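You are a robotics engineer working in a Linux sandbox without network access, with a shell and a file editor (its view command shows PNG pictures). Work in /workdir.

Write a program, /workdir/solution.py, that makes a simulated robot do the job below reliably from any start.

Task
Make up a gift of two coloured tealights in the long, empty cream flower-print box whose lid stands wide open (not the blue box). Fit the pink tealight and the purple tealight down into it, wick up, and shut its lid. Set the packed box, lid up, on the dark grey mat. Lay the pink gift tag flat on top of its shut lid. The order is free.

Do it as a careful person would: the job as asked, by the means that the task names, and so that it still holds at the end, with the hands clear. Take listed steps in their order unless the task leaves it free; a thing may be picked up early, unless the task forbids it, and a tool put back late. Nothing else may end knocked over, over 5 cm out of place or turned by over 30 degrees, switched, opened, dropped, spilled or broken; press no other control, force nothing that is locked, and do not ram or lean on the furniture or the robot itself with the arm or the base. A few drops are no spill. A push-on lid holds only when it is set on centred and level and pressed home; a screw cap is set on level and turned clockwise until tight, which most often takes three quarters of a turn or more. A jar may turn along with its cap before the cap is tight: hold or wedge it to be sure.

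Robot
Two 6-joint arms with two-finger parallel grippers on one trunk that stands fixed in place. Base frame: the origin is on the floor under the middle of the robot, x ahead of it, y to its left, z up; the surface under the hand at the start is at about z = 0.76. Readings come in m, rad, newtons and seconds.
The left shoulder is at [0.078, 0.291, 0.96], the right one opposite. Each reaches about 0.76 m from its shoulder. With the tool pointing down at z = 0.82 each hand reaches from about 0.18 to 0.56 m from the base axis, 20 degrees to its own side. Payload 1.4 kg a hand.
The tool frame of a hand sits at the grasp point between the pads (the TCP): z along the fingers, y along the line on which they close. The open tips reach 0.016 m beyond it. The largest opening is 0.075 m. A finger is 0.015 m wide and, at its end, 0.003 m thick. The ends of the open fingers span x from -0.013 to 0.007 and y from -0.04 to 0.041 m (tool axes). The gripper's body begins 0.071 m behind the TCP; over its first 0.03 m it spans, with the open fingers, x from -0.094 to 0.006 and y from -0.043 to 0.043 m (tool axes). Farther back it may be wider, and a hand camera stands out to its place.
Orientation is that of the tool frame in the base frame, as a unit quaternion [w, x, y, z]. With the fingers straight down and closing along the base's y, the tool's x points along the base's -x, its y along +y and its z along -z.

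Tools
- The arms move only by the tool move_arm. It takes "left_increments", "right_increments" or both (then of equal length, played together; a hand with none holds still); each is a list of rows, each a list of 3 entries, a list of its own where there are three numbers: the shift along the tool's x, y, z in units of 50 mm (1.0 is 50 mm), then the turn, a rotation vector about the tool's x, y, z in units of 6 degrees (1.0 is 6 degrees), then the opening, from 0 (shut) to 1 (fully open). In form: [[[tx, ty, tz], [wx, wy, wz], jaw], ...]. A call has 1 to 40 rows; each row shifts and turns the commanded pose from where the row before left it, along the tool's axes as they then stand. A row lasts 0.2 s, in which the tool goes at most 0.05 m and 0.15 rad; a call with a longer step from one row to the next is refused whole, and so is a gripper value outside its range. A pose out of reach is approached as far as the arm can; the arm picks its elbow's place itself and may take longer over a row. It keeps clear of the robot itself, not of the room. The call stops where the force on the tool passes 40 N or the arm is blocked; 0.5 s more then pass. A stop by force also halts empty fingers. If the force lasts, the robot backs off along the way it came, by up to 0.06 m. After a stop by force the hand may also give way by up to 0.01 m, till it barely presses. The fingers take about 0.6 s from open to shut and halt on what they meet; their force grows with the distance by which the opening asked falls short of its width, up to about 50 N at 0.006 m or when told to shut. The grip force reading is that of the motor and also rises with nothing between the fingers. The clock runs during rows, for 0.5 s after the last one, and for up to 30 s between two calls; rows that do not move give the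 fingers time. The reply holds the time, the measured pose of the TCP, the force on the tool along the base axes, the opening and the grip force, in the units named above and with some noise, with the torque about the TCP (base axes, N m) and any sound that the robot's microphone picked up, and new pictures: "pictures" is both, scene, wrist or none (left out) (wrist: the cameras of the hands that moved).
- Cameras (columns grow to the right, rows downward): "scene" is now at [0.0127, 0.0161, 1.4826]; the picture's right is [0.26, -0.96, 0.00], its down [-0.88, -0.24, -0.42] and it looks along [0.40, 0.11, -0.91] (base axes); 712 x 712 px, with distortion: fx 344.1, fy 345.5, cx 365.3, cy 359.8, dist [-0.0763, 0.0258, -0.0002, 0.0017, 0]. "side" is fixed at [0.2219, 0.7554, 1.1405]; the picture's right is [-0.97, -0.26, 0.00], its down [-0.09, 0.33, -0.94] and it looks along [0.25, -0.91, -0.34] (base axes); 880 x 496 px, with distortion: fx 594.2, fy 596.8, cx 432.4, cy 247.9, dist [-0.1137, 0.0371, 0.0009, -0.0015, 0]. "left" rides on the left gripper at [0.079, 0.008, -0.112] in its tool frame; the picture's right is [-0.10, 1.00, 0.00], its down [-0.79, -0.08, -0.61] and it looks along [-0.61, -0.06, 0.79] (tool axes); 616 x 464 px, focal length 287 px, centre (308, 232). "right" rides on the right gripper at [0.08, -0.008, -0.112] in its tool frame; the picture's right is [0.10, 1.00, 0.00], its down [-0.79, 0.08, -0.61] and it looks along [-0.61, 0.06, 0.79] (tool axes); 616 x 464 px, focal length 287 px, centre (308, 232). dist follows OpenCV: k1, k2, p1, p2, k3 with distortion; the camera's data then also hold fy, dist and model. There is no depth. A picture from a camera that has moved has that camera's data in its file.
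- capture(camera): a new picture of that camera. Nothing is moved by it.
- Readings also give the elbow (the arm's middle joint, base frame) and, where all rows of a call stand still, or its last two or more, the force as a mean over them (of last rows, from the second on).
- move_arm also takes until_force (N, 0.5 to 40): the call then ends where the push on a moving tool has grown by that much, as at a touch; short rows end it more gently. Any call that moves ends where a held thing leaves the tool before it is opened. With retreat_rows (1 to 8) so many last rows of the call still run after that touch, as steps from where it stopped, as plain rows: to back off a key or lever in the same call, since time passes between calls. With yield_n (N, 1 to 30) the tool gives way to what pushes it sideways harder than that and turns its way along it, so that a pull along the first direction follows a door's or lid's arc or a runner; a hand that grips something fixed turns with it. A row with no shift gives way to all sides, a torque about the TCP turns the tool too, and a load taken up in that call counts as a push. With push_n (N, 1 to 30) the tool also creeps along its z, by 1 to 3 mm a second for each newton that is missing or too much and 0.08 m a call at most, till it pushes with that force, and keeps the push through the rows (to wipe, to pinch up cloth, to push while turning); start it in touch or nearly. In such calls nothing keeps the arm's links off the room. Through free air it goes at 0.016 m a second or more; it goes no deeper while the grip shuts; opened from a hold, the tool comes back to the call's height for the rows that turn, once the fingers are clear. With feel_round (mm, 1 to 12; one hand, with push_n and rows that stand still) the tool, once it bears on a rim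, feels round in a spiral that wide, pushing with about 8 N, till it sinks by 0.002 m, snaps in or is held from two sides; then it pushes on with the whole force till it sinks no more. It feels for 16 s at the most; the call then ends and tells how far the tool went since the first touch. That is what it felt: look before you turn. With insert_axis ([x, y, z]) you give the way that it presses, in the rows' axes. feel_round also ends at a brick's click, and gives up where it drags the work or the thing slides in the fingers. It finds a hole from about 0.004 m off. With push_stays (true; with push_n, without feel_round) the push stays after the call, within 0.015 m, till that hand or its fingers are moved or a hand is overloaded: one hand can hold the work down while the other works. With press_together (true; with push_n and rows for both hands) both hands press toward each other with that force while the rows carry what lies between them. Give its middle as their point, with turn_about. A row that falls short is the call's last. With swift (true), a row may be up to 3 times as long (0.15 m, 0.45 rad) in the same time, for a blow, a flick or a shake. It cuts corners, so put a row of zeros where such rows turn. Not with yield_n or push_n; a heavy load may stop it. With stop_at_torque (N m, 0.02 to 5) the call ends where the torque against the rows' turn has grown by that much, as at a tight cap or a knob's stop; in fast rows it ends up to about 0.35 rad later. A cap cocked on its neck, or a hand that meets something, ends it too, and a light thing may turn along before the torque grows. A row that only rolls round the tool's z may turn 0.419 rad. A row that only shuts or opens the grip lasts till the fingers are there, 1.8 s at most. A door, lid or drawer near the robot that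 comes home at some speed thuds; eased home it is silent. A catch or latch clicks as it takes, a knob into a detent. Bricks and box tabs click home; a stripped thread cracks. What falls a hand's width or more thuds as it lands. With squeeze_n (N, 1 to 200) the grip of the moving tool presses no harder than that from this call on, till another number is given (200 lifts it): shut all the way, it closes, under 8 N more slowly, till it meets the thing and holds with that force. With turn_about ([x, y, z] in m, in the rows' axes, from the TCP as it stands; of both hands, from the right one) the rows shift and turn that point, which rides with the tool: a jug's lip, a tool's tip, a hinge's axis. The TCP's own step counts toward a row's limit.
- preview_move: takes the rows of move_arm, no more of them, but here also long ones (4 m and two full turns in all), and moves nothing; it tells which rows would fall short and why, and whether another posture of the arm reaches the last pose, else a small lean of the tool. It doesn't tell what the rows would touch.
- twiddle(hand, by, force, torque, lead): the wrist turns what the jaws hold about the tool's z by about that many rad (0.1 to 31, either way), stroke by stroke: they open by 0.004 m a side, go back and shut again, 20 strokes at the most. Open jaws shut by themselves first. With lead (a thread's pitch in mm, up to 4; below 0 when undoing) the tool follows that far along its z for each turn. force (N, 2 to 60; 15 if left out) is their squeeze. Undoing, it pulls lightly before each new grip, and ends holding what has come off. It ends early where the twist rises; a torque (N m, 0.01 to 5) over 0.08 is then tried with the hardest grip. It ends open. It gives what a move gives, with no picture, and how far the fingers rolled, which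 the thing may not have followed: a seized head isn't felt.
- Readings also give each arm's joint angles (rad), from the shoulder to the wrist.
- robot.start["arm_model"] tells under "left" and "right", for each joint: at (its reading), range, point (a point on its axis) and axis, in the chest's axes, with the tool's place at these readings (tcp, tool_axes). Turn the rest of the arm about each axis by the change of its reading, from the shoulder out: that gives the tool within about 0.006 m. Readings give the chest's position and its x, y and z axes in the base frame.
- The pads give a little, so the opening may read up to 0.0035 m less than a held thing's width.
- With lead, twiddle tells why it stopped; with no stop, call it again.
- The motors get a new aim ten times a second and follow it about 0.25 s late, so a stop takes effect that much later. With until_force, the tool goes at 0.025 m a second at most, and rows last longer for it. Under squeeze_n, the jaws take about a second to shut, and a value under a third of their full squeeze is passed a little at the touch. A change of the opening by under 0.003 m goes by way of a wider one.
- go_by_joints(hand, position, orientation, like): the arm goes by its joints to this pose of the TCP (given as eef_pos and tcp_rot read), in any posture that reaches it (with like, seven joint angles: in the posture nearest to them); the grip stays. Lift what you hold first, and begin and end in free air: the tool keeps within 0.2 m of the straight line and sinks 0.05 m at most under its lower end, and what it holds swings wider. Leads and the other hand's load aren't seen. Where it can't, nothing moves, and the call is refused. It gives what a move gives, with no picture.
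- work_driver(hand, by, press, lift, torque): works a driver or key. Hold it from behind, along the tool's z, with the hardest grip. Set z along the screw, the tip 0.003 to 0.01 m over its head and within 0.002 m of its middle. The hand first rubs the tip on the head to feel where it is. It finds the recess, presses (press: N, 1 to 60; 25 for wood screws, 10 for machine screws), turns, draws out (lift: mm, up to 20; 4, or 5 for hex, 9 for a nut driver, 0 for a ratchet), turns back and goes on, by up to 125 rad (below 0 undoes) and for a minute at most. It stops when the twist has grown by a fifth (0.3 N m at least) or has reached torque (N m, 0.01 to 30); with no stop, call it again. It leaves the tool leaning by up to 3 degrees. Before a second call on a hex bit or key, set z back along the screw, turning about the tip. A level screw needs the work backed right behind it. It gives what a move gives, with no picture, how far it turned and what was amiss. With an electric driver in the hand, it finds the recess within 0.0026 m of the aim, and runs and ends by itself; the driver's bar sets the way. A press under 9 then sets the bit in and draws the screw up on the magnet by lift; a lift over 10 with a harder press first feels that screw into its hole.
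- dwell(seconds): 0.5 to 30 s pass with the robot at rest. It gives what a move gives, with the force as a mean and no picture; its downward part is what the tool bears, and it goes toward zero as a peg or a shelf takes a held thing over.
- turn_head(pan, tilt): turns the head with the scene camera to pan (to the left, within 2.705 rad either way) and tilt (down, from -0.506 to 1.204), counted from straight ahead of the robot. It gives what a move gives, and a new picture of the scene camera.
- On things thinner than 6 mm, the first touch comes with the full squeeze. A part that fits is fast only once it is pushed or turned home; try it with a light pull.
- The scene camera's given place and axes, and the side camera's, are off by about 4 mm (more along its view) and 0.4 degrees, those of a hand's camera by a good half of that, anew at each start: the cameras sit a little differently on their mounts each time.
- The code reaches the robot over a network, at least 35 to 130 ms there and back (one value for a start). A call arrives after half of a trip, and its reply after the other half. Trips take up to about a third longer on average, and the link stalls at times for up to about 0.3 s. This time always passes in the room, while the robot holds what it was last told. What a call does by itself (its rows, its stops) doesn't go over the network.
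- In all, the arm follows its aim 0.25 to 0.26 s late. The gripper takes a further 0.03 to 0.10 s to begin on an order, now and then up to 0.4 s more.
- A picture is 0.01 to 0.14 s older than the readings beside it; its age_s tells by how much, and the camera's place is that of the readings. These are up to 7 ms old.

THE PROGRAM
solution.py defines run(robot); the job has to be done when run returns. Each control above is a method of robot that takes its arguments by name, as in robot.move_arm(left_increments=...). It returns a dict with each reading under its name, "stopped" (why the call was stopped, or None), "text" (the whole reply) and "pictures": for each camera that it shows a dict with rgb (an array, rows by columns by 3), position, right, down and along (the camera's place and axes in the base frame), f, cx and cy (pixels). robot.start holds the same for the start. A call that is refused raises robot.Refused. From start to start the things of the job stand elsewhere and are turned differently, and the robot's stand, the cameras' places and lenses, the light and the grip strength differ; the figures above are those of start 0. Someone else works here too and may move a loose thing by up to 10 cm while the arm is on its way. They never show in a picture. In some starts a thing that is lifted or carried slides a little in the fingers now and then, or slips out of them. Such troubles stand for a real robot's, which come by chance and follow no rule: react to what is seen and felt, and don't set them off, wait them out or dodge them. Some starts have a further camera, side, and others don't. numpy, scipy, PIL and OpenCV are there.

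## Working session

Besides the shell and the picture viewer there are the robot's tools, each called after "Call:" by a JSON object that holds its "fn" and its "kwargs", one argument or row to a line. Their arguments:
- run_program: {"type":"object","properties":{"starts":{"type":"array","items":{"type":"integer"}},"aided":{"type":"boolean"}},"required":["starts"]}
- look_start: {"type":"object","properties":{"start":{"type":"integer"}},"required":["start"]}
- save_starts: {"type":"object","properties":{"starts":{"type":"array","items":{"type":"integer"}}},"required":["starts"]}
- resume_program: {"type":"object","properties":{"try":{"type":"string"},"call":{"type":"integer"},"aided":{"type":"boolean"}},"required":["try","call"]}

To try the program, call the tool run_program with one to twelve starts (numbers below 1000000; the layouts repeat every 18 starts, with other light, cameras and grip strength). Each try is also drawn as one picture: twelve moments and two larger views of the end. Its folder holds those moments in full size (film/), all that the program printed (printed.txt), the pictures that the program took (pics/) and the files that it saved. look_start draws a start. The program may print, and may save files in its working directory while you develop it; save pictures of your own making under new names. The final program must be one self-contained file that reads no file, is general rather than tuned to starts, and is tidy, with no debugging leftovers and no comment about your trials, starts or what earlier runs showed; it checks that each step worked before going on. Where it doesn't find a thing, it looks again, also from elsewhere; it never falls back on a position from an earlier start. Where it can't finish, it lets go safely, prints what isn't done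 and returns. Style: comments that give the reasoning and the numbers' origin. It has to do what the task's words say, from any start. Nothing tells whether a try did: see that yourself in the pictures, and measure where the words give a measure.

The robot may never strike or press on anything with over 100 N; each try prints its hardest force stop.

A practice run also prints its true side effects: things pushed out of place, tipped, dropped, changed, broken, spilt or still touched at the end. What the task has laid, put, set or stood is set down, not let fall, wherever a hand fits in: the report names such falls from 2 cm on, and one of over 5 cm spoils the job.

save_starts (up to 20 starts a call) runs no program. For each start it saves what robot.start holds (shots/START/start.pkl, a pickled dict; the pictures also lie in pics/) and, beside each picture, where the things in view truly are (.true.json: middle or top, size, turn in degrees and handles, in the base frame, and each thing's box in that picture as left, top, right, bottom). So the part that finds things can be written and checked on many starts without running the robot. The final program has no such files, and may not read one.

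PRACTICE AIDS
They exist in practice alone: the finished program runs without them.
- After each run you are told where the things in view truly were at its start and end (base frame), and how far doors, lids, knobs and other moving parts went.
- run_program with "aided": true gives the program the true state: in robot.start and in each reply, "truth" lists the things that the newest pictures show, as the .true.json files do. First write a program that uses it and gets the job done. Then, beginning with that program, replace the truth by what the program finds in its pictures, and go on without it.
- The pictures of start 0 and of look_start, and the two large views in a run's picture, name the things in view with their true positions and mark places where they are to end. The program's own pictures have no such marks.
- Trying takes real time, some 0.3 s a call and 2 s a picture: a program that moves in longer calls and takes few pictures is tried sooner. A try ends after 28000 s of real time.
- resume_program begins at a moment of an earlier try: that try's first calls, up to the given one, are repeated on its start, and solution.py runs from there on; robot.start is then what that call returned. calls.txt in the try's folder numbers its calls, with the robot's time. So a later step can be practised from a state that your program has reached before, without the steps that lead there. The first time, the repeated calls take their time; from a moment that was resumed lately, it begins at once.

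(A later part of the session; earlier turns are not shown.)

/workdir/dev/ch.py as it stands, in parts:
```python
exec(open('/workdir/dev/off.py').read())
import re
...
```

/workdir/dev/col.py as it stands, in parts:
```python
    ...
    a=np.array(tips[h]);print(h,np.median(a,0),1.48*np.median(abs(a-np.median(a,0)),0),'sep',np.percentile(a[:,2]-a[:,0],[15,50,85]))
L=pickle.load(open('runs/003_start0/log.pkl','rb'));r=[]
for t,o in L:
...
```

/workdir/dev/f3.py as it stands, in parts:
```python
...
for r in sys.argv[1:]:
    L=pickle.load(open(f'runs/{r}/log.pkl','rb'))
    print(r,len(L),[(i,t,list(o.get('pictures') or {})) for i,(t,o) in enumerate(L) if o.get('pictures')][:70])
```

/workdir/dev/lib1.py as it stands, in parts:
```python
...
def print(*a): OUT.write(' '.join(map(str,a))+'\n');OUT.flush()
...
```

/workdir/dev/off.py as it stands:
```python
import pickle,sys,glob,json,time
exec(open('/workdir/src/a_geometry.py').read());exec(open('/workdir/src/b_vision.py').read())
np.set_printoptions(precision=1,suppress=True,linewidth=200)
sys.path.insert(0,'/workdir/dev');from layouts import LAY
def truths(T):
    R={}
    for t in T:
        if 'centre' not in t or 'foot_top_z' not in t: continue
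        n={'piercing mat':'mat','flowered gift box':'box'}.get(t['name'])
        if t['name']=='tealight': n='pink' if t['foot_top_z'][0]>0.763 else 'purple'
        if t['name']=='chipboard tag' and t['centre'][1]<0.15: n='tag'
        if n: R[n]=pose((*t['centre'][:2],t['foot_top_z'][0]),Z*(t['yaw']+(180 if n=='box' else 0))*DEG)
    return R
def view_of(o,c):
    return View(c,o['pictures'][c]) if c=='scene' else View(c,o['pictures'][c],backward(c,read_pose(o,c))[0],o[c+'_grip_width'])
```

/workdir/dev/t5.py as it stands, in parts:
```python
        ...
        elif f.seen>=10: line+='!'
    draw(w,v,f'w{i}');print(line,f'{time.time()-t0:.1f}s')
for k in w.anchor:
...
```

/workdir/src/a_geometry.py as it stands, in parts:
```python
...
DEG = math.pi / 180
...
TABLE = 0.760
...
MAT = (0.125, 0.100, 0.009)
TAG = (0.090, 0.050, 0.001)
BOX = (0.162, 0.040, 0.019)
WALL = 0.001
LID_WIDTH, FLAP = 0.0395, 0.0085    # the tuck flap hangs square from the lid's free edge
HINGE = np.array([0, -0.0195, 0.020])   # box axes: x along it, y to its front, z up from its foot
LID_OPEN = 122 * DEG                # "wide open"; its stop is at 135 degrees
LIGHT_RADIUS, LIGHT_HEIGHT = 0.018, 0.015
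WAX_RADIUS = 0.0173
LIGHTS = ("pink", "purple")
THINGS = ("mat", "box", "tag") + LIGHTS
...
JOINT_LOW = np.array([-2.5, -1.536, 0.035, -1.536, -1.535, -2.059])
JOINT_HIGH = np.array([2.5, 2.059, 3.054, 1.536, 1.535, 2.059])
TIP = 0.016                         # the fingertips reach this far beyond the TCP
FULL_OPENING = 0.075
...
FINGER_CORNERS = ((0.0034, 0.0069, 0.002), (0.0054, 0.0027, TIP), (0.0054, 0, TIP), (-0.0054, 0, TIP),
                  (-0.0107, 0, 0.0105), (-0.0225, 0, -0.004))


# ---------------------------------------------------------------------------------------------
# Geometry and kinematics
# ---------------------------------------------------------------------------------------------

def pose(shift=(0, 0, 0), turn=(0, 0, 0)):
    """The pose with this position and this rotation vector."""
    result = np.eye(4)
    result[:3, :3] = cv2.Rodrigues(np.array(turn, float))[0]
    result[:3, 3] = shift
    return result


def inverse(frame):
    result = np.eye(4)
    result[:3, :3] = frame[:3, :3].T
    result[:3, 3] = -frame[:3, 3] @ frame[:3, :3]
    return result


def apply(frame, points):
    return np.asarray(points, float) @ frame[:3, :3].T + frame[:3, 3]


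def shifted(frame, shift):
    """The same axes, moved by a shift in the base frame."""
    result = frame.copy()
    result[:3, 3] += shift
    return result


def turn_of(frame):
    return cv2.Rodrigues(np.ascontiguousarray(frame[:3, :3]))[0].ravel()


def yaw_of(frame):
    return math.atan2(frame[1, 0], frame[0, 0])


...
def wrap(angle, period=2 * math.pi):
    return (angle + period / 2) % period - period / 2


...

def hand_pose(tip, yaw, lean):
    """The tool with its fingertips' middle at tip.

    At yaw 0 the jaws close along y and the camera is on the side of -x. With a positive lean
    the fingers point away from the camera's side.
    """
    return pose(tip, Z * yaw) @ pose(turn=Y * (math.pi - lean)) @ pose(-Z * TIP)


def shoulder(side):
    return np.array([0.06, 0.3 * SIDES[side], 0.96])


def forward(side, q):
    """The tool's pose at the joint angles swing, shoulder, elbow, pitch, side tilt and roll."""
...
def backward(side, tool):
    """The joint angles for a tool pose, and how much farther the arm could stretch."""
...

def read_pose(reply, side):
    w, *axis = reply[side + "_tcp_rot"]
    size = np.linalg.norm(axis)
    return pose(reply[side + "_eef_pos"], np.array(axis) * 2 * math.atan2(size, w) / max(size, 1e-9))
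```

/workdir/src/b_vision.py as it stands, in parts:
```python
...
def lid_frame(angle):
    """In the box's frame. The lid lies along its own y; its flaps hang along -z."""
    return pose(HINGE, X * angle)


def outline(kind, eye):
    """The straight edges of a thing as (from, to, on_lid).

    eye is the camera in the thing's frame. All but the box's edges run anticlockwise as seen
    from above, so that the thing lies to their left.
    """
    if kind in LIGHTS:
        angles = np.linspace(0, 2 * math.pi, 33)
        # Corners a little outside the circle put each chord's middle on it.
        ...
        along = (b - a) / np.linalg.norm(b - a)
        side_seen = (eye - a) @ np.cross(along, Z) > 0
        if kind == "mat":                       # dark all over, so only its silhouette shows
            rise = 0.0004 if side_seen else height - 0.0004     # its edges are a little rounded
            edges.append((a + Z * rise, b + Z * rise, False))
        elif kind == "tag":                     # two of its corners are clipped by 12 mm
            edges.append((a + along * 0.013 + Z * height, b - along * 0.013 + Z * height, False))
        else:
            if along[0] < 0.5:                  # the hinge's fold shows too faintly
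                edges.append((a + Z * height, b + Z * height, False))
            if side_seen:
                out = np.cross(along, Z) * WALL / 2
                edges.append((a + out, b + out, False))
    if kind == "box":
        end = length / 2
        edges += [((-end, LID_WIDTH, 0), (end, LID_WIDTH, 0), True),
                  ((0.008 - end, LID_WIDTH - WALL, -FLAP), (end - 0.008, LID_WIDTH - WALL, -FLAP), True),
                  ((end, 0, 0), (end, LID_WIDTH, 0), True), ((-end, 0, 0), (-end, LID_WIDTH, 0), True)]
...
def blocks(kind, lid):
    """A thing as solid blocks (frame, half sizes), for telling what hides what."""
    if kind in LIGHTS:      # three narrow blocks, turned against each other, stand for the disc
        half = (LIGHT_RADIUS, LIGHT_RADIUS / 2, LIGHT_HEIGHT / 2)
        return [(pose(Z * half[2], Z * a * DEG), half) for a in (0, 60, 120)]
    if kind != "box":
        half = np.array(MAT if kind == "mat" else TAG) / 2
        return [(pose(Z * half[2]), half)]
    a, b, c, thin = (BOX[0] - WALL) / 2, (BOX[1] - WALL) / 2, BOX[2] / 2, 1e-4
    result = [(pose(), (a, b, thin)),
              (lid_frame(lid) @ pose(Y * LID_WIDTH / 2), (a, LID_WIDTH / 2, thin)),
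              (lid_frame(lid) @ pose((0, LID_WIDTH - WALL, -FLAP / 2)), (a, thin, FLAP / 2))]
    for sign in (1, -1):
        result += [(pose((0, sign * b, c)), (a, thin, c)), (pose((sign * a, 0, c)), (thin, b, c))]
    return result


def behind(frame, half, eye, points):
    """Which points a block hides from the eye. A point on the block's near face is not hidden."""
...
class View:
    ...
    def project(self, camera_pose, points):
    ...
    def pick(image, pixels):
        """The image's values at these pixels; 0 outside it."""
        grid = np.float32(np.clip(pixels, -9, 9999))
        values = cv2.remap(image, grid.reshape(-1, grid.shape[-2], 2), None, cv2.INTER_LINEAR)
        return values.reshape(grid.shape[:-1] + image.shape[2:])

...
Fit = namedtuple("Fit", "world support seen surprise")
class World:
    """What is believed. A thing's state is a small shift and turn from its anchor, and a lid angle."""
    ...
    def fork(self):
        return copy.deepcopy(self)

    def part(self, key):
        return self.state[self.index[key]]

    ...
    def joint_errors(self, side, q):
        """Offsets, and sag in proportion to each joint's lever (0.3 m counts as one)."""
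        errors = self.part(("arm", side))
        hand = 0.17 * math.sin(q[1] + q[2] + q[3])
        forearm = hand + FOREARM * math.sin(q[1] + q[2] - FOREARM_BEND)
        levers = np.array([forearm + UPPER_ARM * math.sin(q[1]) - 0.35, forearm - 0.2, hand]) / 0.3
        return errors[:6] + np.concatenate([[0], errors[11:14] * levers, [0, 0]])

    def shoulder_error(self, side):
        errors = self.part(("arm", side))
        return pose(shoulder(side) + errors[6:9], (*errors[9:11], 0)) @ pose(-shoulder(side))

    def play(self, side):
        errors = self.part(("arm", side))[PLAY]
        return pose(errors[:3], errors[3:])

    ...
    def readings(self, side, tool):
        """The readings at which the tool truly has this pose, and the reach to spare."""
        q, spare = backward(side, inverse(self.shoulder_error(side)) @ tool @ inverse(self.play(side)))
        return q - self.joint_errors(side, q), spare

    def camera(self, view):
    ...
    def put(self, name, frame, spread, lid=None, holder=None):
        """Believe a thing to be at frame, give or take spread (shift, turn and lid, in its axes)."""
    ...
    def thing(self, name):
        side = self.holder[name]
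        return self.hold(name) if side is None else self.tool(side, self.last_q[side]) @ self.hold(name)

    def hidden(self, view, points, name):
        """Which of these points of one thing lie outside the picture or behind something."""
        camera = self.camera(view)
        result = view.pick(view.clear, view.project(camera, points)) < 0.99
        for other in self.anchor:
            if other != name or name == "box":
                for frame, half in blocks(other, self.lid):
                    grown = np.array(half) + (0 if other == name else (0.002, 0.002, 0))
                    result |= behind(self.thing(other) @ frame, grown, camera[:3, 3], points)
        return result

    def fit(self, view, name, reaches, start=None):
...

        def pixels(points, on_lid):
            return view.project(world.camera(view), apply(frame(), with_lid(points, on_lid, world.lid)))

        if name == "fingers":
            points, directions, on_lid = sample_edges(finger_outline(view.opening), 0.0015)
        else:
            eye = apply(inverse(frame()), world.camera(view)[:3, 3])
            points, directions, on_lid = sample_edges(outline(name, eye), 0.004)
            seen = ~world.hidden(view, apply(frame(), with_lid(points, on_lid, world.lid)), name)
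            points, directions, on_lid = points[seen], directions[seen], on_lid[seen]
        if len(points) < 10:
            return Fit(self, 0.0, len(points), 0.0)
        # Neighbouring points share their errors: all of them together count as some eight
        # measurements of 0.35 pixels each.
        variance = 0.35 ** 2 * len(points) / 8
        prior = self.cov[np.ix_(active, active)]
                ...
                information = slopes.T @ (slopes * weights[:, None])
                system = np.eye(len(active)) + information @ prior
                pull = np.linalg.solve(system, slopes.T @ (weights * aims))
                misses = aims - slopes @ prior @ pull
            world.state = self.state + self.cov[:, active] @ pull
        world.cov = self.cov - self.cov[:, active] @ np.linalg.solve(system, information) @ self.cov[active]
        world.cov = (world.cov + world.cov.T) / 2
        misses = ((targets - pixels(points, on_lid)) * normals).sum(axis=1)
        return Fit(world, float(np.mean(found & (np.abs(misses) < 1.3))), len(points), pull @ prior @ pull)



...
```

View /workdir/v/m.png

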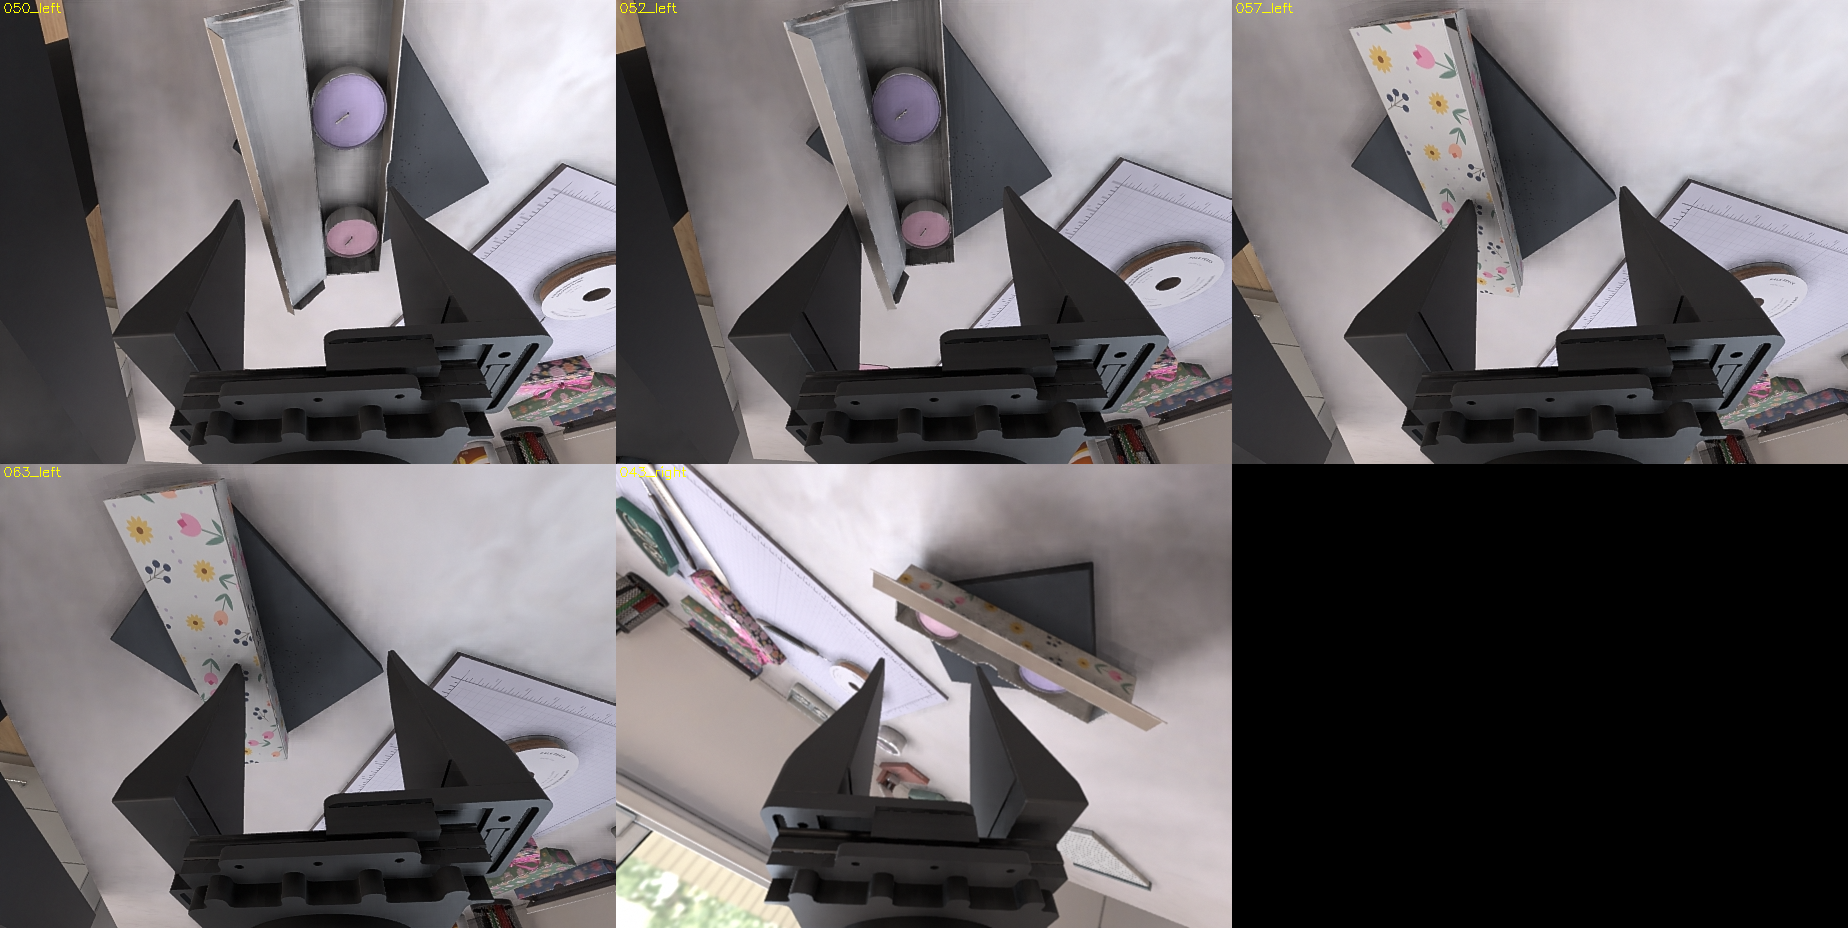

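```bash
cd /workdir && python3 - <<'E'
import pickle
L=pickle.load(open('runs/011_start0/log.pkl','rb'));print(set(t for t,o in L))
for r in ('002_start0','003_start0','004_start0','007_start0','008_start0'):
  try:
    for t,o in pickle.load(open(f'runs/{r}/log.pkl','rb')):
        if t=='snap': print(r,list(o));break
  except Exception as e: print(e)
L=pickle.load(open('runs/013_start0/log.pkl','rb'));print([o.get('heard') for t,o in L])
s=open('src/b_vision.py').read()
s=s.replace('def outline(kind, eye):','def outline(kind, eye, lid):')
s=s.replace('''            if along[0] < 0.5:                  # the hinge's fold shows too faintly
''','''            if not (along[0] > 0.5 and side_seen and lid > 1):  # from behind, the fold is too faint
''')
s=s.replace('''        result += [(pose((0, sign * b, c)), (a, thin, c)), (pose((sign * a, 0, c)), (thin, b, c))]
''','''        result += [(pose((0, sign * b, c)), (a, thin, c)), (pose((sign * a, 0, c)), (thin, b, c)),
                   (lid_frame(lid) @ pose((sign * (a - WALL), 0.021, -FLAP / 2)), (thin, 0.016, FLAP / 2))]
''')
s=s.replace("outline(name, eye), 0.004","outline(name, eye, world.lid), 0.004")
s=s.replace('''        q, spare = backward(side, inverse(self.shoulder_error(side)) @ tool @ inverse(self.play(side)))
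        return q - self.joint_errors(side, q), spare
''','''        q, spare = backward(side, inverse(self.shoulder_error(side)) @ tool @ inverse(self.play(side)))
        return q - self.joint_errors(side, q - self.joint_errors(side, q)), spare
''')
s=s.replace('''        result = view.pick(view.clear, view.project(camera, points)) < 0.99
''','''        result = view.pick(view.clear, view.project(camera, points)) < 0.99
        result |= behind(pose(Z * CHEST_HEIGHT), (0.165, 0.39, 0.02), camera[:3, 3], points)
''')
s=s.replace('''        return Fit(world, float(np.mean(found & (np.abs(misses) < 1.3))), len(points), pull @ prior @ pull)
''','''        met = found & (np.abs(misses) < 1.3)
        # A long thing that has slid lengthwise still meets its long edges, so its ends count apart.
        ends = np.abs(directions[:, 0]) < 0.5
        support = min(met.mean(), met[ends].mean() + 0.2 if ends.sum() > 5 else 1)
        return Fit(world, support, len(points), pull @ prior @ pull)
''')
s=s.replace('''    def hidden(self, view, points, name):''','''    def gap(self, points, skip=None):
        """The least distance from these points to a thing that lies on the desk."""
        least = 1.0
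        for name in self.anchor:
            if name != skip and self.holder[name] is None:
                local = apply(inverse(self.thing(name)), points)
                if np.linalg.norm(local, axis=1).min() < 0.15:      # no thing is so large
                    for frame, half in blocks(name, self.lid):
                        outside = np.maximum(np.abs(apply(inverse(frame), local)) - half, 0)
                        least = min(least, np.linalg.norm(outside, axis=1).min())
        return least

    def hidden(self, view, points, name):''')
open('src/b_vision.py','w').write(s)
s=open('src/a_geometry.py').read()
s=s.replace('''                  (-0.0107, 0, 0.0105), (-0.0225, 0, -0.004))
''','''                  (-0.0107, 0, 0.0105), (-0.0225, 0, -0.004))
# The robot keeps its hand off a chest plate and off the shoulders' posts. These balls (x, y, z in
# the tool's frame, radius) for camera, body and fingers match preview_move to within 0.017 m.
CHEST_FRONT, CHEST_HEIGHT, CHEST_HALF_THICKNESS, POST_RADIUS = 0.138, 0.832, 0.011, 0.031
HAND_BALLS = np.array([(0.09, 0, -0.12, 0.036), (-0.046, 0.017, -0.078, 0.083), (-0.046, -0.017, -0.078, 0.083),
                       (-0.007, 0.033, -0.012, 0.046), (-0.007, -0.033, -0.012, 0.046)])
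''')
s=s.replace('''def hand_pose(''','''def between(start, end, step):
    """Poses on the straight way to end, at most step apart and turning by at most 3 steps each."""
    shift, turn = end[:3, 3] - start[:3, 3], turn_of(inverse(start) @ end)
    count = math.ceil(max(np.linalg.norm(shift) / step, np.linalg.norm(turn) / (3 * step), 1))
    return [shifted(start @ pose(turn=turn * t), shift * t) for t in np.arange(1, count + 1) / count]


def hand_pose(''')
s=s.replace('''def read_pose(''','''def body_gap(side, q):
    """How far the hand keeps from the robot's own chest and shoulder."""
    centres = apply(forward(side, q), HAND_BALLS[:, :3])
    plate = np.hypot(np.maximum(centres[:, 0] - CHEST_FRONT, 0),
                     np.maximum(np.abs(centres[:, 2] - CHEST_HEIGHT) - CHEST_HALF_THICKNESS, 0))
    post = np.hypot(*(centres - shoulder(side))[:, :2].T) - POST_RADIUS
    return (np.minimum(plate, post) - HAND_BALLS[:, 3]).min()


def hand_points(opening):
    """Points on the fingers' edges and under the camera, in the tool's frame.

    A finger is a wedge: its back flares by 0.85 and its thickness by 0.3 of the depth from its tip.
    """
    fingers = [(x, sign * (opening / 2 + y), TIP - depth)
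               for depth in np.arange(0, 0.07, 0.004) for sign in (1, -1)
               for x in (0.0054, -0.0054 - 0.85 * depth) for y in (0, 0.0027 + 0.3 * depth)]
    camera = [(x, y, z) for x, z in ((0.06, -0.095), (0.08, -0.11), (0.105, -0.13)) for y in (-0.03, 0, 0.03)]
    return np.array(fingers + camera)


def read_pose(''')
open('src/a_geometry.py','w').write(s)
E
cat > src/c_motion.py <<'E'

# ---------------------------------------------------------------------------------------------
# Moving one arm
# ---------------------------------------------------------------------------------------------

class Setback(Exception):
    """A step did not go as planned. The hands are freed and the desk is looked at afresh."""


class Arm:
    """Drives an arm along joint readings, ahead of its friction."""

    # By how much each joint trails its command, measured by moving it to and fro.
    FRICTION = np.array([0.003, 0.012, 0.009, 0.006, 0.005, 0.005])

    def __init__(self, robot, side):
        self.robot, self.side = robot, side
        self.read(robot.start)
        self.command = self.q
        self.jaw = 1.0
        self.heard = ""

    def read(self, reply):
        self.q = backward(self.side, read_pose(reply, self.side))[0]
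        self.opening = reply[self.side + "_grip_width"]

    def send(self, rows, **options):
        for first in range(0, len(rows), 40):
            reply = self.robot.move_arm(**{self.side + "_increments": rows[first:first + 40]}, **options)
            self.read(reply)
            self.heard += str(reply.get("heard", ""))
            if reply["stopped"]:
                self.command = self.q
                raise Setback(f"the {self.side} arm stopped: {reply['stopped']}")

    def grip(self, opening, **options):
        """Five still rows give the jaws the second that they take under a squeeze."""
        self.jaw = float(min(opening / FULL_OPENING, 1))
        self.send([[[0, 0, 0], [0, 0, 0], self.jaw]] * 5, **options)

    def follow(self, path, pressing=False):
        """Each joint's command leads it by three quarters of its friction, which never overshoots."""
        limit = 1.2 * self.FRICTION
        lead, stuck = np.clip(self.command - self.q, -limit, limit), self.q
        rows, last = [], forward(self.side, self.command)
        for q in path:
            way = np.sign(q - stuck) * (np.abs(q - stuck) > 0.0025)
            lead = np.where(way, way * np.maximum(0.75 * self.FRICTION, way * lead), lead)
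            stuck = np.where(way, q, stuck)
            for tool in between(last, forward(self.side, q + lead), 0.048):
                step, last = inverse(last) @ tool, tool
                rows.append([(step[:3, 3] / 0.05).tolist(), (turn_of(step) / (6 * DEG)).tolist(), self.jaw])
        self.send(rows + [[[0, 0, 0], [0, 0, 0], self.jaw]])
        self.command = path[-1] + lead
        if not pressing:    # in free air, half of what is missing is taken for sag and not for friction
            self.command = self.q + np.clip((self.command - self.q + lead) / 2, -limit, limit)


# ---------------------------------------------------------------------------------------------
# Choosing a hand, a grip and a place
# ---------------------------------------------------------------------------------------------

# tool: the tool's pose in the thing's frame. The jaws come at opening, hold width and let go
# to release. press is how far the tips are driven on into the desk.
Grip = namedtuple("Grip", "tool opening width release squeeze press cost")
# place: the thing's pose in its parent's frame (None: the base). approach: the shift from there
# to where the hand first stops and looks.
Goal = namedtuple("Goal", "parent place approach cost")

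LOOK_HEIGHT = 0.06      # over a grasp, the whole thing shows between and before the fingers
NEAR_HEIGHT = 0.022     # over a grasp or a goal, nothing touches yet
LANDING = 0.034         # tealights at this distance from the box's middle leave room for the fingers
INSERT_TILT = 28 * DEG


def grips_for(name, lid):
    """A lean gives reach; the costs prefer the leans at which the hand is farthest from trouble."""
    if name in LIGHTS:      # at half its height, so that the tips stay off the box's floor
        return [Grip(hand_pose(Z * 0.007, 0, lean * DEG), 0.054, 0.036, 0.0465, 12, 0, ((lean - 15) / 30) ** 2)
                for lean in range(0, 41, 5)]
    if name == "tag":       # 1 mm thick: the tips must sweep the desk, nearly flat on it
        return [Grip(hand_pose((x, 0, 0.0054 * math.sin(lean * DEG)), 0, lean * DEG), 0.066, TAG[1], 0.062,
                     10, 0.004, (lean / 10) ** 2 + (x / 0.025) ** 2)
                for x in (-0.018, 0, 0.018) for lean in (0, 5, 10)]
    if lid < 20 * DEG:
        return [Grip(hand_pose((x, 0, 0.007), yaw, lean * DEG), 0.062, BOX[1], 0.056, 10, 0, (x / 0.06) ** 2)
                for x in (-0.06, 0, 0.06) for yaw in (0, math.pi) for lean in (0, 15, 30)]
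    # The open box is pinched by an end wall, farther from the lid the more the hand leans.
    return [Grip(hand_pose((end * (BOX[0] - WALL) / 2, lean * 0.00016, 0.007), 90 * DEG, lean * DEG),
                 0.021, WALL, 0.018, 20, 0, ((lean - 15) / 25) ** 2)
            for end in (1, -1) for lean in range(5, 36, 5)]


def turns_for(name):
    """The turns about its own upright that leave a thing the same."""
    step = 15 if name in LIGHTS else 180 if name == "tag" else 360
    return [pose(turn=Z * angle * DEG) for angle in range(0, 360, step)]


def light_goals(landings):
    """A tealight has 1 mm of play a side, less than the arm's error.

    Tilted along the box, its round low edge enters first and centres it between the walls.
    It is let go 3 mm over the floor and settles 20 mm beyond that edge.
    """
    return [Goal("box", pose((x - high * 0.020, 0.001, 0.004), -Y * high * INSERT_TILT)
                 @ pose(X * high * LIGHT_RADIUS, Z * turn * DEG), np.array([0, 0.02, 0.04]), 0)
            for x in landings for high in (1, -1) for turn in (90, -90)]


def tag_goals():
    """Along the lid, so that the fingers pass down on both sides of the box."""
    return [Goal("box", pose((x, 0, HINGE[2]), Z * turn), Z * 0.035, (x / 0.02) ** 2)
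            for x in (-0.015, 0, 0.015) for turn in (0, math.pi)]


def place_of(world, goal):
    """A goal's place in the base frame, and the shift to its approach."""
    parent = np.eye(4) if goal.parent is None else world.thing(goal.parent)
    return parent @ goal.place, parent[:3, :3] @ goal.approach


def strain(world, side, *tools):
    """How near these poses come to the arm's limits; infinite where one is too near for corrections."""
    worst = 0
    for tool in tools:
        q, spare = world.readings(side, tool)
        room = min((q - JOINT_LOW).min(), (JOINT_HIGH - q).min())
        gap = body_gap(side, q) if spare > 0.006 and room > 0.06 else 0
        if gap < 0.012:
            return math.inf
        worst = max(worst, 0.008 / spare + 0.06 / room + 0.008 / gap)
    return worst


def best_way(world, side, name, ways, opening):
    """Of the ways (tool, shift to its approach, cost, label) the least cost and its label.

    The fingers must keep 1.5 mm from whatever else is there, and had better keep more.
    """
    ranked = [(cost + strain(world, side, tool, shifted(tool, approach)), k)
              for k, (tool, approach, cost, _) in enumerate(ways)]
    best = math.inf, None
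    for cost, k in sorted(ranked):
        if cost >= best[0]:
            break
        gap = world.gap(apply(ways[k][0], hand_points(opening)), skip=name)
        if gap > 0.0015 and cost + 0.003 / gap < best[0]:
            best = cost + 0.003 / gap, ways[k][3]
    return best


def best_take(world, side, name, grip):
    """The cost, and the tool's pose in the thing's frame."""
    place = world.thing(name)
    return best_way(world, side, name, [(place @ turn @ grip.tool, Z * LOOK_HEIGHT, grip.cost, turn @ grip.tool)
                                        for turn in turns_for(name)], grip.opening)


def best_put(world, side, name, grip, goals):
    """The cost, and the goal."""
    places = [place_of(world, goal) for goal in goals]
    return best_way(world, side, name, [(place @ grip.tool, approach, goal.cost, goal)
                                        for goal, (place, approach) in zip(goals, places)], grip.release)


def takes_for(world, name):
    """Every (cost, side, grip, tool in the thing's frame) by which a thing can be taken."""
    options = [(side, grip, best_take(world, side, name, grip))
               for side in SIDES for grip in grips_for(name, world.lid)]
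    return [(cost, side, grip, tool) for side, grip, (cost, tool) in options if cost < math.inf]


def best_carry(world, name, takes, goals):
    """The least cost of taking a thing and putting it at one of the goals, and that take."""
    best = math.inf, None
    for take in sorted(takes, key=lambda take: take[0]):
        if take[0] < best[0]:
            cost = take[0] + best_put(world, take[1], name, take[2], goals)[0]
            if cost < best[0]:
                best = cost, take
    return best


# Where one fingertip of the wide open hand goes to shut the lid: forward and up from the hinge. It
# comes down behind the lid's stop, follows the lid round at 26 mm and presses 4 mm into its top.
LID_PATH = np.array([(0, -40, 60), (0, -40, 14), (0, -29, 14), (0, -14, 23), (0, 0, 26), (0, 13, 23),
                     (0, 22, 15), (0, 26, 8), (0, 27, 3), (0, 27, -3)]) * 0.001


def best_lid_hand(world):
    """The cost, the side, and the tool's pose in the box's frame with that fingertip at the hinge."""
    box, best = world.thing("box"), (math.inf, None, None)
    for side, x, yaw, lean in itertools.product(SIDES, (0, -0.03, 0.03), (0, math.pi), (5, 15, 25)):
        tool = hand_pose(HINGE + (x, FULL_OPENING / 2, 0.0054 * math.sin(lean * DEG)), yaw, lean * DEG)
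        cost = (strain(world, side, *(box @ shifted(tool, LID_PATH[k]) for k in (0, 1, -1)))
                + (x / 0.05) ** 2 + (lean / 40) ** 2)
        if cost < best[0]:
            best = cost, side, tool
    return best


def box_goals(world, loose):
    """The box's headings on the mat, each costed by the work that remains there.

    A loose thing that no one hand can both take and put needs a stop on the way, which counts
    as much as a very awkward pose.
    """
    takes = {name: takes_for(world, name) for name in loose}
    goals = []
    for heading in np.arange(0, 360, 15) * DEG:
        goal = Goal("mat", pose(Z * MAT[2], Z * heading), Z * 0.03, 0.3 * abs(math.sin(heading)))
        future = world.fork()
        future.put("box", place_of(world, goal)[0], [0] * 7)
        cost = goal.cost + (best_lid_hand(future)[0] if world.lid > 20 * DEG else 0)
        for name in loose:
            if cost < math.inf:
                future.part("box")[6] = 0 if name == "tag" else world.lid
                places = tag_goals() if name == "tag" else light_goals((LANDING, -LANDING))
                direct = best_carry(future, name, takes[name], places)[0]
                anyhow = [(4, side, grip, None) for side in SIDES for grip in grips_for(name, 0)[::2]]
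                cost += direct if direct < math.inf else best_carry(future, name, anyhow, places)[0]
        if cost < math.inf:
            goals.append(goal._replace(cost=cost))
    return goals


def viewpoints(world, side, point, height):
    """(joint readings, tool) from which the hand's camera has a point before the fingers."""
    found = []
    for yaw, lean, away in itertools.product(range(-150, 181, 30), (-10, 5, 20, 35), (0.09, 0.13, 0.2)):
        # That ray lies 25 degrees over the camera's axis, clear of the fingers.
        tool = hand_pose(point, yaw * DEG, lean * DEG) @ pose((0.22 * away - 0.052, 0, TIP - away))
        if apply(tool, hand_points(FULL_OPENING))[:, 2].min() > TABLE + height and strain(world, side, tool) < 1:
            found.append((world.readings(side, tool)[0], tool))
    return found

E
cat > dev/p1.py <<'E'
exec(open('/workdir/dev/off.py').read());exec(open('/workdir/src/c_motion.py').read())
def desc(w,n,c):
    if c[1] is None: return f'{n} NONE'
    cost,side,grip,tool=c[1];T=w.thing(n)@tool
    return f"{n} {c[0]:.1f} {side[0]} lean{math.degrees(math.acos(-grip.tool[2,2])):.0f}"
for s in map(int,sys.argv[1:]) if len(sys.argv)>1 else range(18):
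    T=truths(LAY[s]);w=World();t0=time.time()
    for k in THINGS:w.put(k,T[k],[0]*7,LID_OPEN if k=='box' else None)
    G=box_goals(w,['pink','purple','tag']);c=best_carry(w,'box',takes_for(w,'box'),G)
    line=f'{s} goals {len(G)} '+desc(w,'box',c)
    if c[1]:
        g=best_put(w,c[1][1],'box',c[1][2],G)[1];P=place_of(w,g)[0];line+=f" end{np.sign(c[1][2].tool[0,3]):+.0f} turn {wrap(yaw_of(P)-yaw_of(T['box']))/DEG:.0f} tomat {yaw_of(g.place)/DEG:.0f} rest {g.cost:.1f}"
        w.put('box',P,[0]*7)
        for k in LIGHTS:
            gs=light_goals((LANDING,-LANDING));c=best_carry(w,k,takes_for(w,k),gs);line+=' | '+desc(w,k,c)
            if c[1]: gi=[g is best_put(w,c[1][1],k,c[1][2],gs)[1] for g in gs].index(True);line+=f' x{"+-"[gi//4]} hi{"+-"[gi//2%2]} {["hinge","front"][gi%2]}'
        c=best_lid_hand(w);line+=f' | lid {c[0]:.1f} {c[1]}'
        w.part('box')[6]=0;line+=' | '+desc(w,'tag',best_carry(w,'tag',takes_for(w,'tag'),tag_goals()))
    print(line,[len(viewpoints(w,sd,T['mat'][:3,3],0.09)) for sd in SIDES],f'{time.time()-t0:.1f}s')
E
python3 dev/p1.py
```

```text
{'  fine', 'grip', 'line'}
004_start0 ['stopped', 'text', 'taken', 'truth', 'pictures']
[Errno 2] No such file or directory: 'runs/007_start0/log.pkl'
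008_start0 ['stopped', 'text', 'taken', 'truth', 'pictures']
[None, None, None, None, None, None, None, None, None, 'click', None, None, None, None, None, None]
0 goals 0 box NONE [56, 17] 2.1s
1 goals 0 box NONE [56, 7] 1.9s
2 goals 0 box NONE [56, 23] 2.4s
3 goals 0 box NONE [57, 36] 1.6s
4 goals 0 box NONE [52, 46] 3.0s
5 goals 0 box NONE [54, 43] 3.0s
6 goals 0 box NONE [56, 34] 2.5s
7 goals 0 box NONE [54, 46] 2.8s
8 goals 0 box NONE [47, 31] 1.0s
9 goals 0 box NONE [28, 46] 2.7s
10 goals 0 box NONE [52, 47] 2.6s
11 goals 0 box NONE [55, 20] 2.8s
12 goals 0 box NONE [54, 18] 2.4s
13 goals 0 box NONE [51, 46] 2.8s
14 goals 0 box NONE [54, 18] 2.3s
15 goals 0 box NONE [55, 24] 2.2s
16 goals 0 box NONE [54, 26] 1.8s
17 goals 0 box NONE [33, 56] 2.7s
```

```bash
cd /workdir && cat > dev/p2.py <<'E'
exec(open('/workdir/dev/off.py').read());exec(open('/workdir/src/c_motion.py').read())
w=World();w.put('box',pose((0.3,0,0.769)),[0]*7,LID_OPEN)
for lid in (122,135):
  w.part('box')[6]=lid*DEG
  for i,g in enumerate(light_goals((LANDING,))):
    print(lid,f'hi{"+-"[i//2%2]} {["hinge","front"][i%2]}',np.array([w.gap(apply(place_of(w,g)[0]@gr.tool,hand_points(gr.release)))*1000 for gr in grips_for('pink',0)]))
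w.part('box')[6]=0
print(np.array([w.gap(apply(place_of(w,tag_goals()[0])[0]@gr.tool,hand_points(gr.release)))*1000 for gr in grips_for('tag',0)]))
w.part('box')[6]=LID_OPEN
print(np.array([w.gap(apply(w.thing('box')@gr.tool,hand_points(gr.opening)))*1000 for gr in grips_for('box',LID_OPEN)]))
E
python3 dev/p2.py
```

```text
122 hi+ hinge [0.4 1.1 3.2 5.1 4.7 1.7 0.  0.  0.1]
122 hi+ front [0.1 0.1 0.4 1.5 4.7 3.6 1.7 0.2 1. ]
122 hi- hinge [0.4 1.1 2.3 2.4 2.4 0.  0.6 0.2 0.1]
122 hi- front [0.1 0.6 0.  1.4 2.4 1.4 1.2 0.2 1. ]
135 hi+ hinge [0.4 1.1 3.2 5.1 4.7 1.7 0.  0.  0.1]
135 hi+ front [0.1 0.1 0.4 1.5 4.7 3.6 1.7 0.2 1. ]
135 hi- hinge [0.4 1.1 2.3 2.4 2.4 0.  0.6 0.2 0.1]
135 hi- front [0.1 0.6 0.  1.4 2.4 1.4 1.2 0.2 1. ]
[0.7 0.1 0.6 0.7 0.1 0.6 0.7 0.1 0.6]
[4.3 5.2 5.5 5.1 4.6 2.6 0.7 4.3 5.2 5.5 5.1 4.6 2.6 0.7]
```

```bash
cd /workdir && python3 - <<'E'
s=open('src/b_vision.py').read()
s=s.replace('''        """The least distance from these points to a thing that lies on the desk."""
        least = 1.0
''','''        """The least distance from these points to a thing that lies on the desk.

        An open lid gives way at a touch, so it counts as standing at its stop.
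        """
        least, lid = 1.0, LID_STOP if self.lid > 100 * DEG else self.lid
''').replace('''                    for frame, half in blocks(name, self.lid):
                        outside''','''                    for frame, half in blocks(name, lid):
                        outside''')
open('src/b_vision.py','w').write(s)
s=open('src/a_geometry.py').read()
s=s.replace('''LID_OPEN = 122 * DEG                # "wide open"; its stop is at 135 degrees
''','''LID_OPEN, LID_STOP = 122 * DEG, 135 * DEG
''')
open('src/a_geometry.py','w').write(s)
s=open('src/c_motion.py').read()
s=s.replace('''        return [Grip(hand_pose(Z * 0.007, 0, lean * DEG), 0.054, 0.036, 0.0465, 12, 0, ((lean - 15) / 30) ** 2)
                for lean in range(0, 41, 5)]''','''        return [Grip(hand_pose((0.004 * math.tan(lean * DEG), 0, 0.007), 0, lean * DEG),
                     0.054, 2 * LIGHT_RADIUS, 0.0465, 12, 0, ((lean - 15) / 30) ** 2)
                for lean in range(0, 41, 5)]''')
s=s.replace('''        future = world.fork()
        future.put("box", place_of(world, goal)[0], [0] * 7)
        cost = goal.cost + (best_lid_hand(future)[0] if world.lid > 20 * DEG else 0)
''','''        future, place = world.fork(), place_of(world, goal)[0]
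        future.put("box", place, [0] * 7)
        cost = goal.cost + (best_lid_hand(future)[0] if world.lid > 20 * DEG else 0)
''').replace('''                future.part("box")[6] = 0 if name == "tag" else world.lid
''','''                future.put("box", place, [0] * 7, lid=0 if name == "tag" else world.lid)
''').replace("self.send(rows + [[[0, 0, 0], [0, 0, 0], self.jaw]])","self.send(rows)")
open('src/c_motion.py','w').write(s)
E
sed -i "s/w.part('box')\[6\]=\([A-Za-z_0*]*\)/w.state[w.index['box'][6]]=\1/" dev/p1.py dev/p2.py; python3 dev/p2.py | tail -6; python3 dev/p1.py
```

```text
135 hi+ hinge [0.4 0.9 2.7 4.5 4.7 4.3 4.  1.4 0. ]
135 hi+ front [0.3 0.4 1.7 5.1 4.7 4.3 3.2 1.2 0.2]
135 hi- hinge [0.4 0.9 2.3 2.4 2.4 1.4 1.2 0.5 0.2]
135 hi- front [0.3 0.6 1.2 2.4 2.4 1.4 1.2 1.1 0.2]
[11. 11. 11. 11. 11. 11. 11. 11. 11.]
[4.3 5.2 5.5 5.1 4.6 4.2 3.8 4.3 5.2 5.5 5.1 4.6 4.2 3.8]
0 goals 24 box 7.0 l lean15 end-1 turn -97 tomat 30 rest 6.1 | pink 1.2 r lean20 x- hi- front | purple 1.1 l lean20 x+ hi+ hinge | lid 0.2 left | tag 3.0 r lean0 [56, 17] 2.0s
1 goals 24 box 8.4 l lean20 end-1 turn -30 tomat 60 rest 7.6 | pink 1.3 r lean20 x- hi- front | purple 1.2 l lean20 x+ hi+ hinge | lid 0.2 left | tag NONE [56, 7] 2.1s
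2 goals 22 box 5.5 l lean20 end-1 turn -138 tomat 120 rest 4.7 | pink 1.3 r lean20 x+ hi+ front | purple 1.2 l lean15 x+ hi+ front | lid 0.3 left | tag 1.1 r lean0 [56, 23] 1.9s
3 goals 16 box 6.1 l lean15 end-1 turn -81 tomat 90 rest 5.5 | pink 1.9 r lean25 x+ hi+ front | purple 1.7 l lean15 x- hi+ hinge | lid 0.3 left | tag 1.0 r lean0 [57, 36] 1.3s
4 goals 24 box 4.7 l lean15 end-1 turn -109 tomat 90 rest 4.1 | pink 1.1 r lean15 x- hi- front | purple 1.2 l lean20 x- hi- hinge | lid 0.3 left | tag 1.1 r lean0 [52, 46] 2.3s
5 goals 24 box 4.8 l lean20 end-1 turn -82 tomat 180 rest 3.9 | pink 1.3 r lean20 x- hi- front | purple 1.1 l lean20 x+ hi+ hinge | lid 0.3 left | tag 1.0 l lean0 [54, 43] 1.9s
6 goals 24 box 5.1 l lean20 end-1 turn -81 tomat 0 rest 4.2 | pink 1.3 r lean20 x- hi- front | purple 1.1 l lean20 x+ hi+ hinge | lid 0.3 left | tag 1.1 r lean0 [56, 34] 1.8s
7 goals 24 box 5.0 l lean15 end-1 turn -74 tomat 0 rest 4.3 | pink 1.2 r lean20 x- hi- front | purple 1.0 l lean20 x+ hi+ hinge | lid 0.3 left | tag 1.4 r lean0 [54, 46] 1.9s
8 goals 8 box 6.5 l lean15 end-1 turn -143 tomat 120 rest 5.7 | pink 1.7 l lean15 x- hi+ hinge | purple 2.0 l lean15 x- hi+ hinge | lid 0.5 left | tag 1.1 l lean0 [47, 31] 0.9s
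9 goals 24 box 5.0 l lean25 end-1 turn 4 tomat 0 rest 3.8 | pink 1.2 r lean20 x- hi- hinge | purple 1.0 l lean20 x+ hi+ hinge | lid 0.3 right | tag 0.8 r lean0 [28, 46] 1.7s
10 goals 24 box 4.9 l lean20 end-1 turn -82 tomat 105 rest 4.3 | pink 1.2 r lean20 x- hi- front | purple 1.5 l lean30 x+ hi+ hinge | lid 0.3 left | tag 0.9 r lean0 [52, 47] 1.6s
11 goals 23 box 4.7 l lean15 end-1 turn -51 tomat 0 rest 3.9 | pink 1.4 r lean20 x- hi- front | purple 1.2 l lean15 x+ hi+ hinge | lid 0.3 left | tag 0.9 l lean0 [55, 20] 1.8s
12 goals 24 box 5.0 l lean20 end-1 turn -61 tomat 60 rest 4.1 | pink 1.1 r lean15 x- hi- front | purple 1.4 l lean25 x+ hi+ hinge | lid 0.2 left | tag 0.9 l lean0 [54, 18] 1.5s
13 goals 24 box 5.1 r lean30 end+1 turn 97 tomat 180 rest 3.7 | pink 1.2 r lean20 x+ hi+ hinge | purple 1.0 l lean15 x+ hi+ front | lid 0.3 left | tag 0.9 r lean0 [51, 46] 1.7s
14 goals 24 box 6.2 l lean15 end-1 turn 22 tomat 180 rest 5.2 | pink 1.3 r lean20 x- hi- hinge | purple 1.1 l lean15 x+ hi+ hinge | lid 0.2 left | tag 2.2 r lean0 [54, 18] 2.1s
15 goals 24 box 5.9 l lean20 end-1 turn -92 tomat -120 rest 5.1 | pink 1.3 r lean20 x- hi- front | purple 1.7 l lean30 x+ hi+ hinge | lid 0.3 left | tag 1.4 r lean0 [55, 24] 1.6s
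16 goals 19 box 5.7 l lean15 end-1 turn -111 tomat -15 rest 4.9 | pink 1.4 r lean20 x+ hi+ front | purple 1.4 l lean20 x+ hi+ hinge | lid 0.4 left | tag 1.4 r lean0 [54, 26] 1.6s
17 goals 24 box 4.5 r lean20 end+1 turn 67 tomat 0 rest 3.6 | pink 1.1 r lean20 x+ hi+ hinge | purple 1.3 l lean20 x+ hi+ front | lid 0.2 right | tag 0.8 r lean0 [33, 56] 1.8s
```

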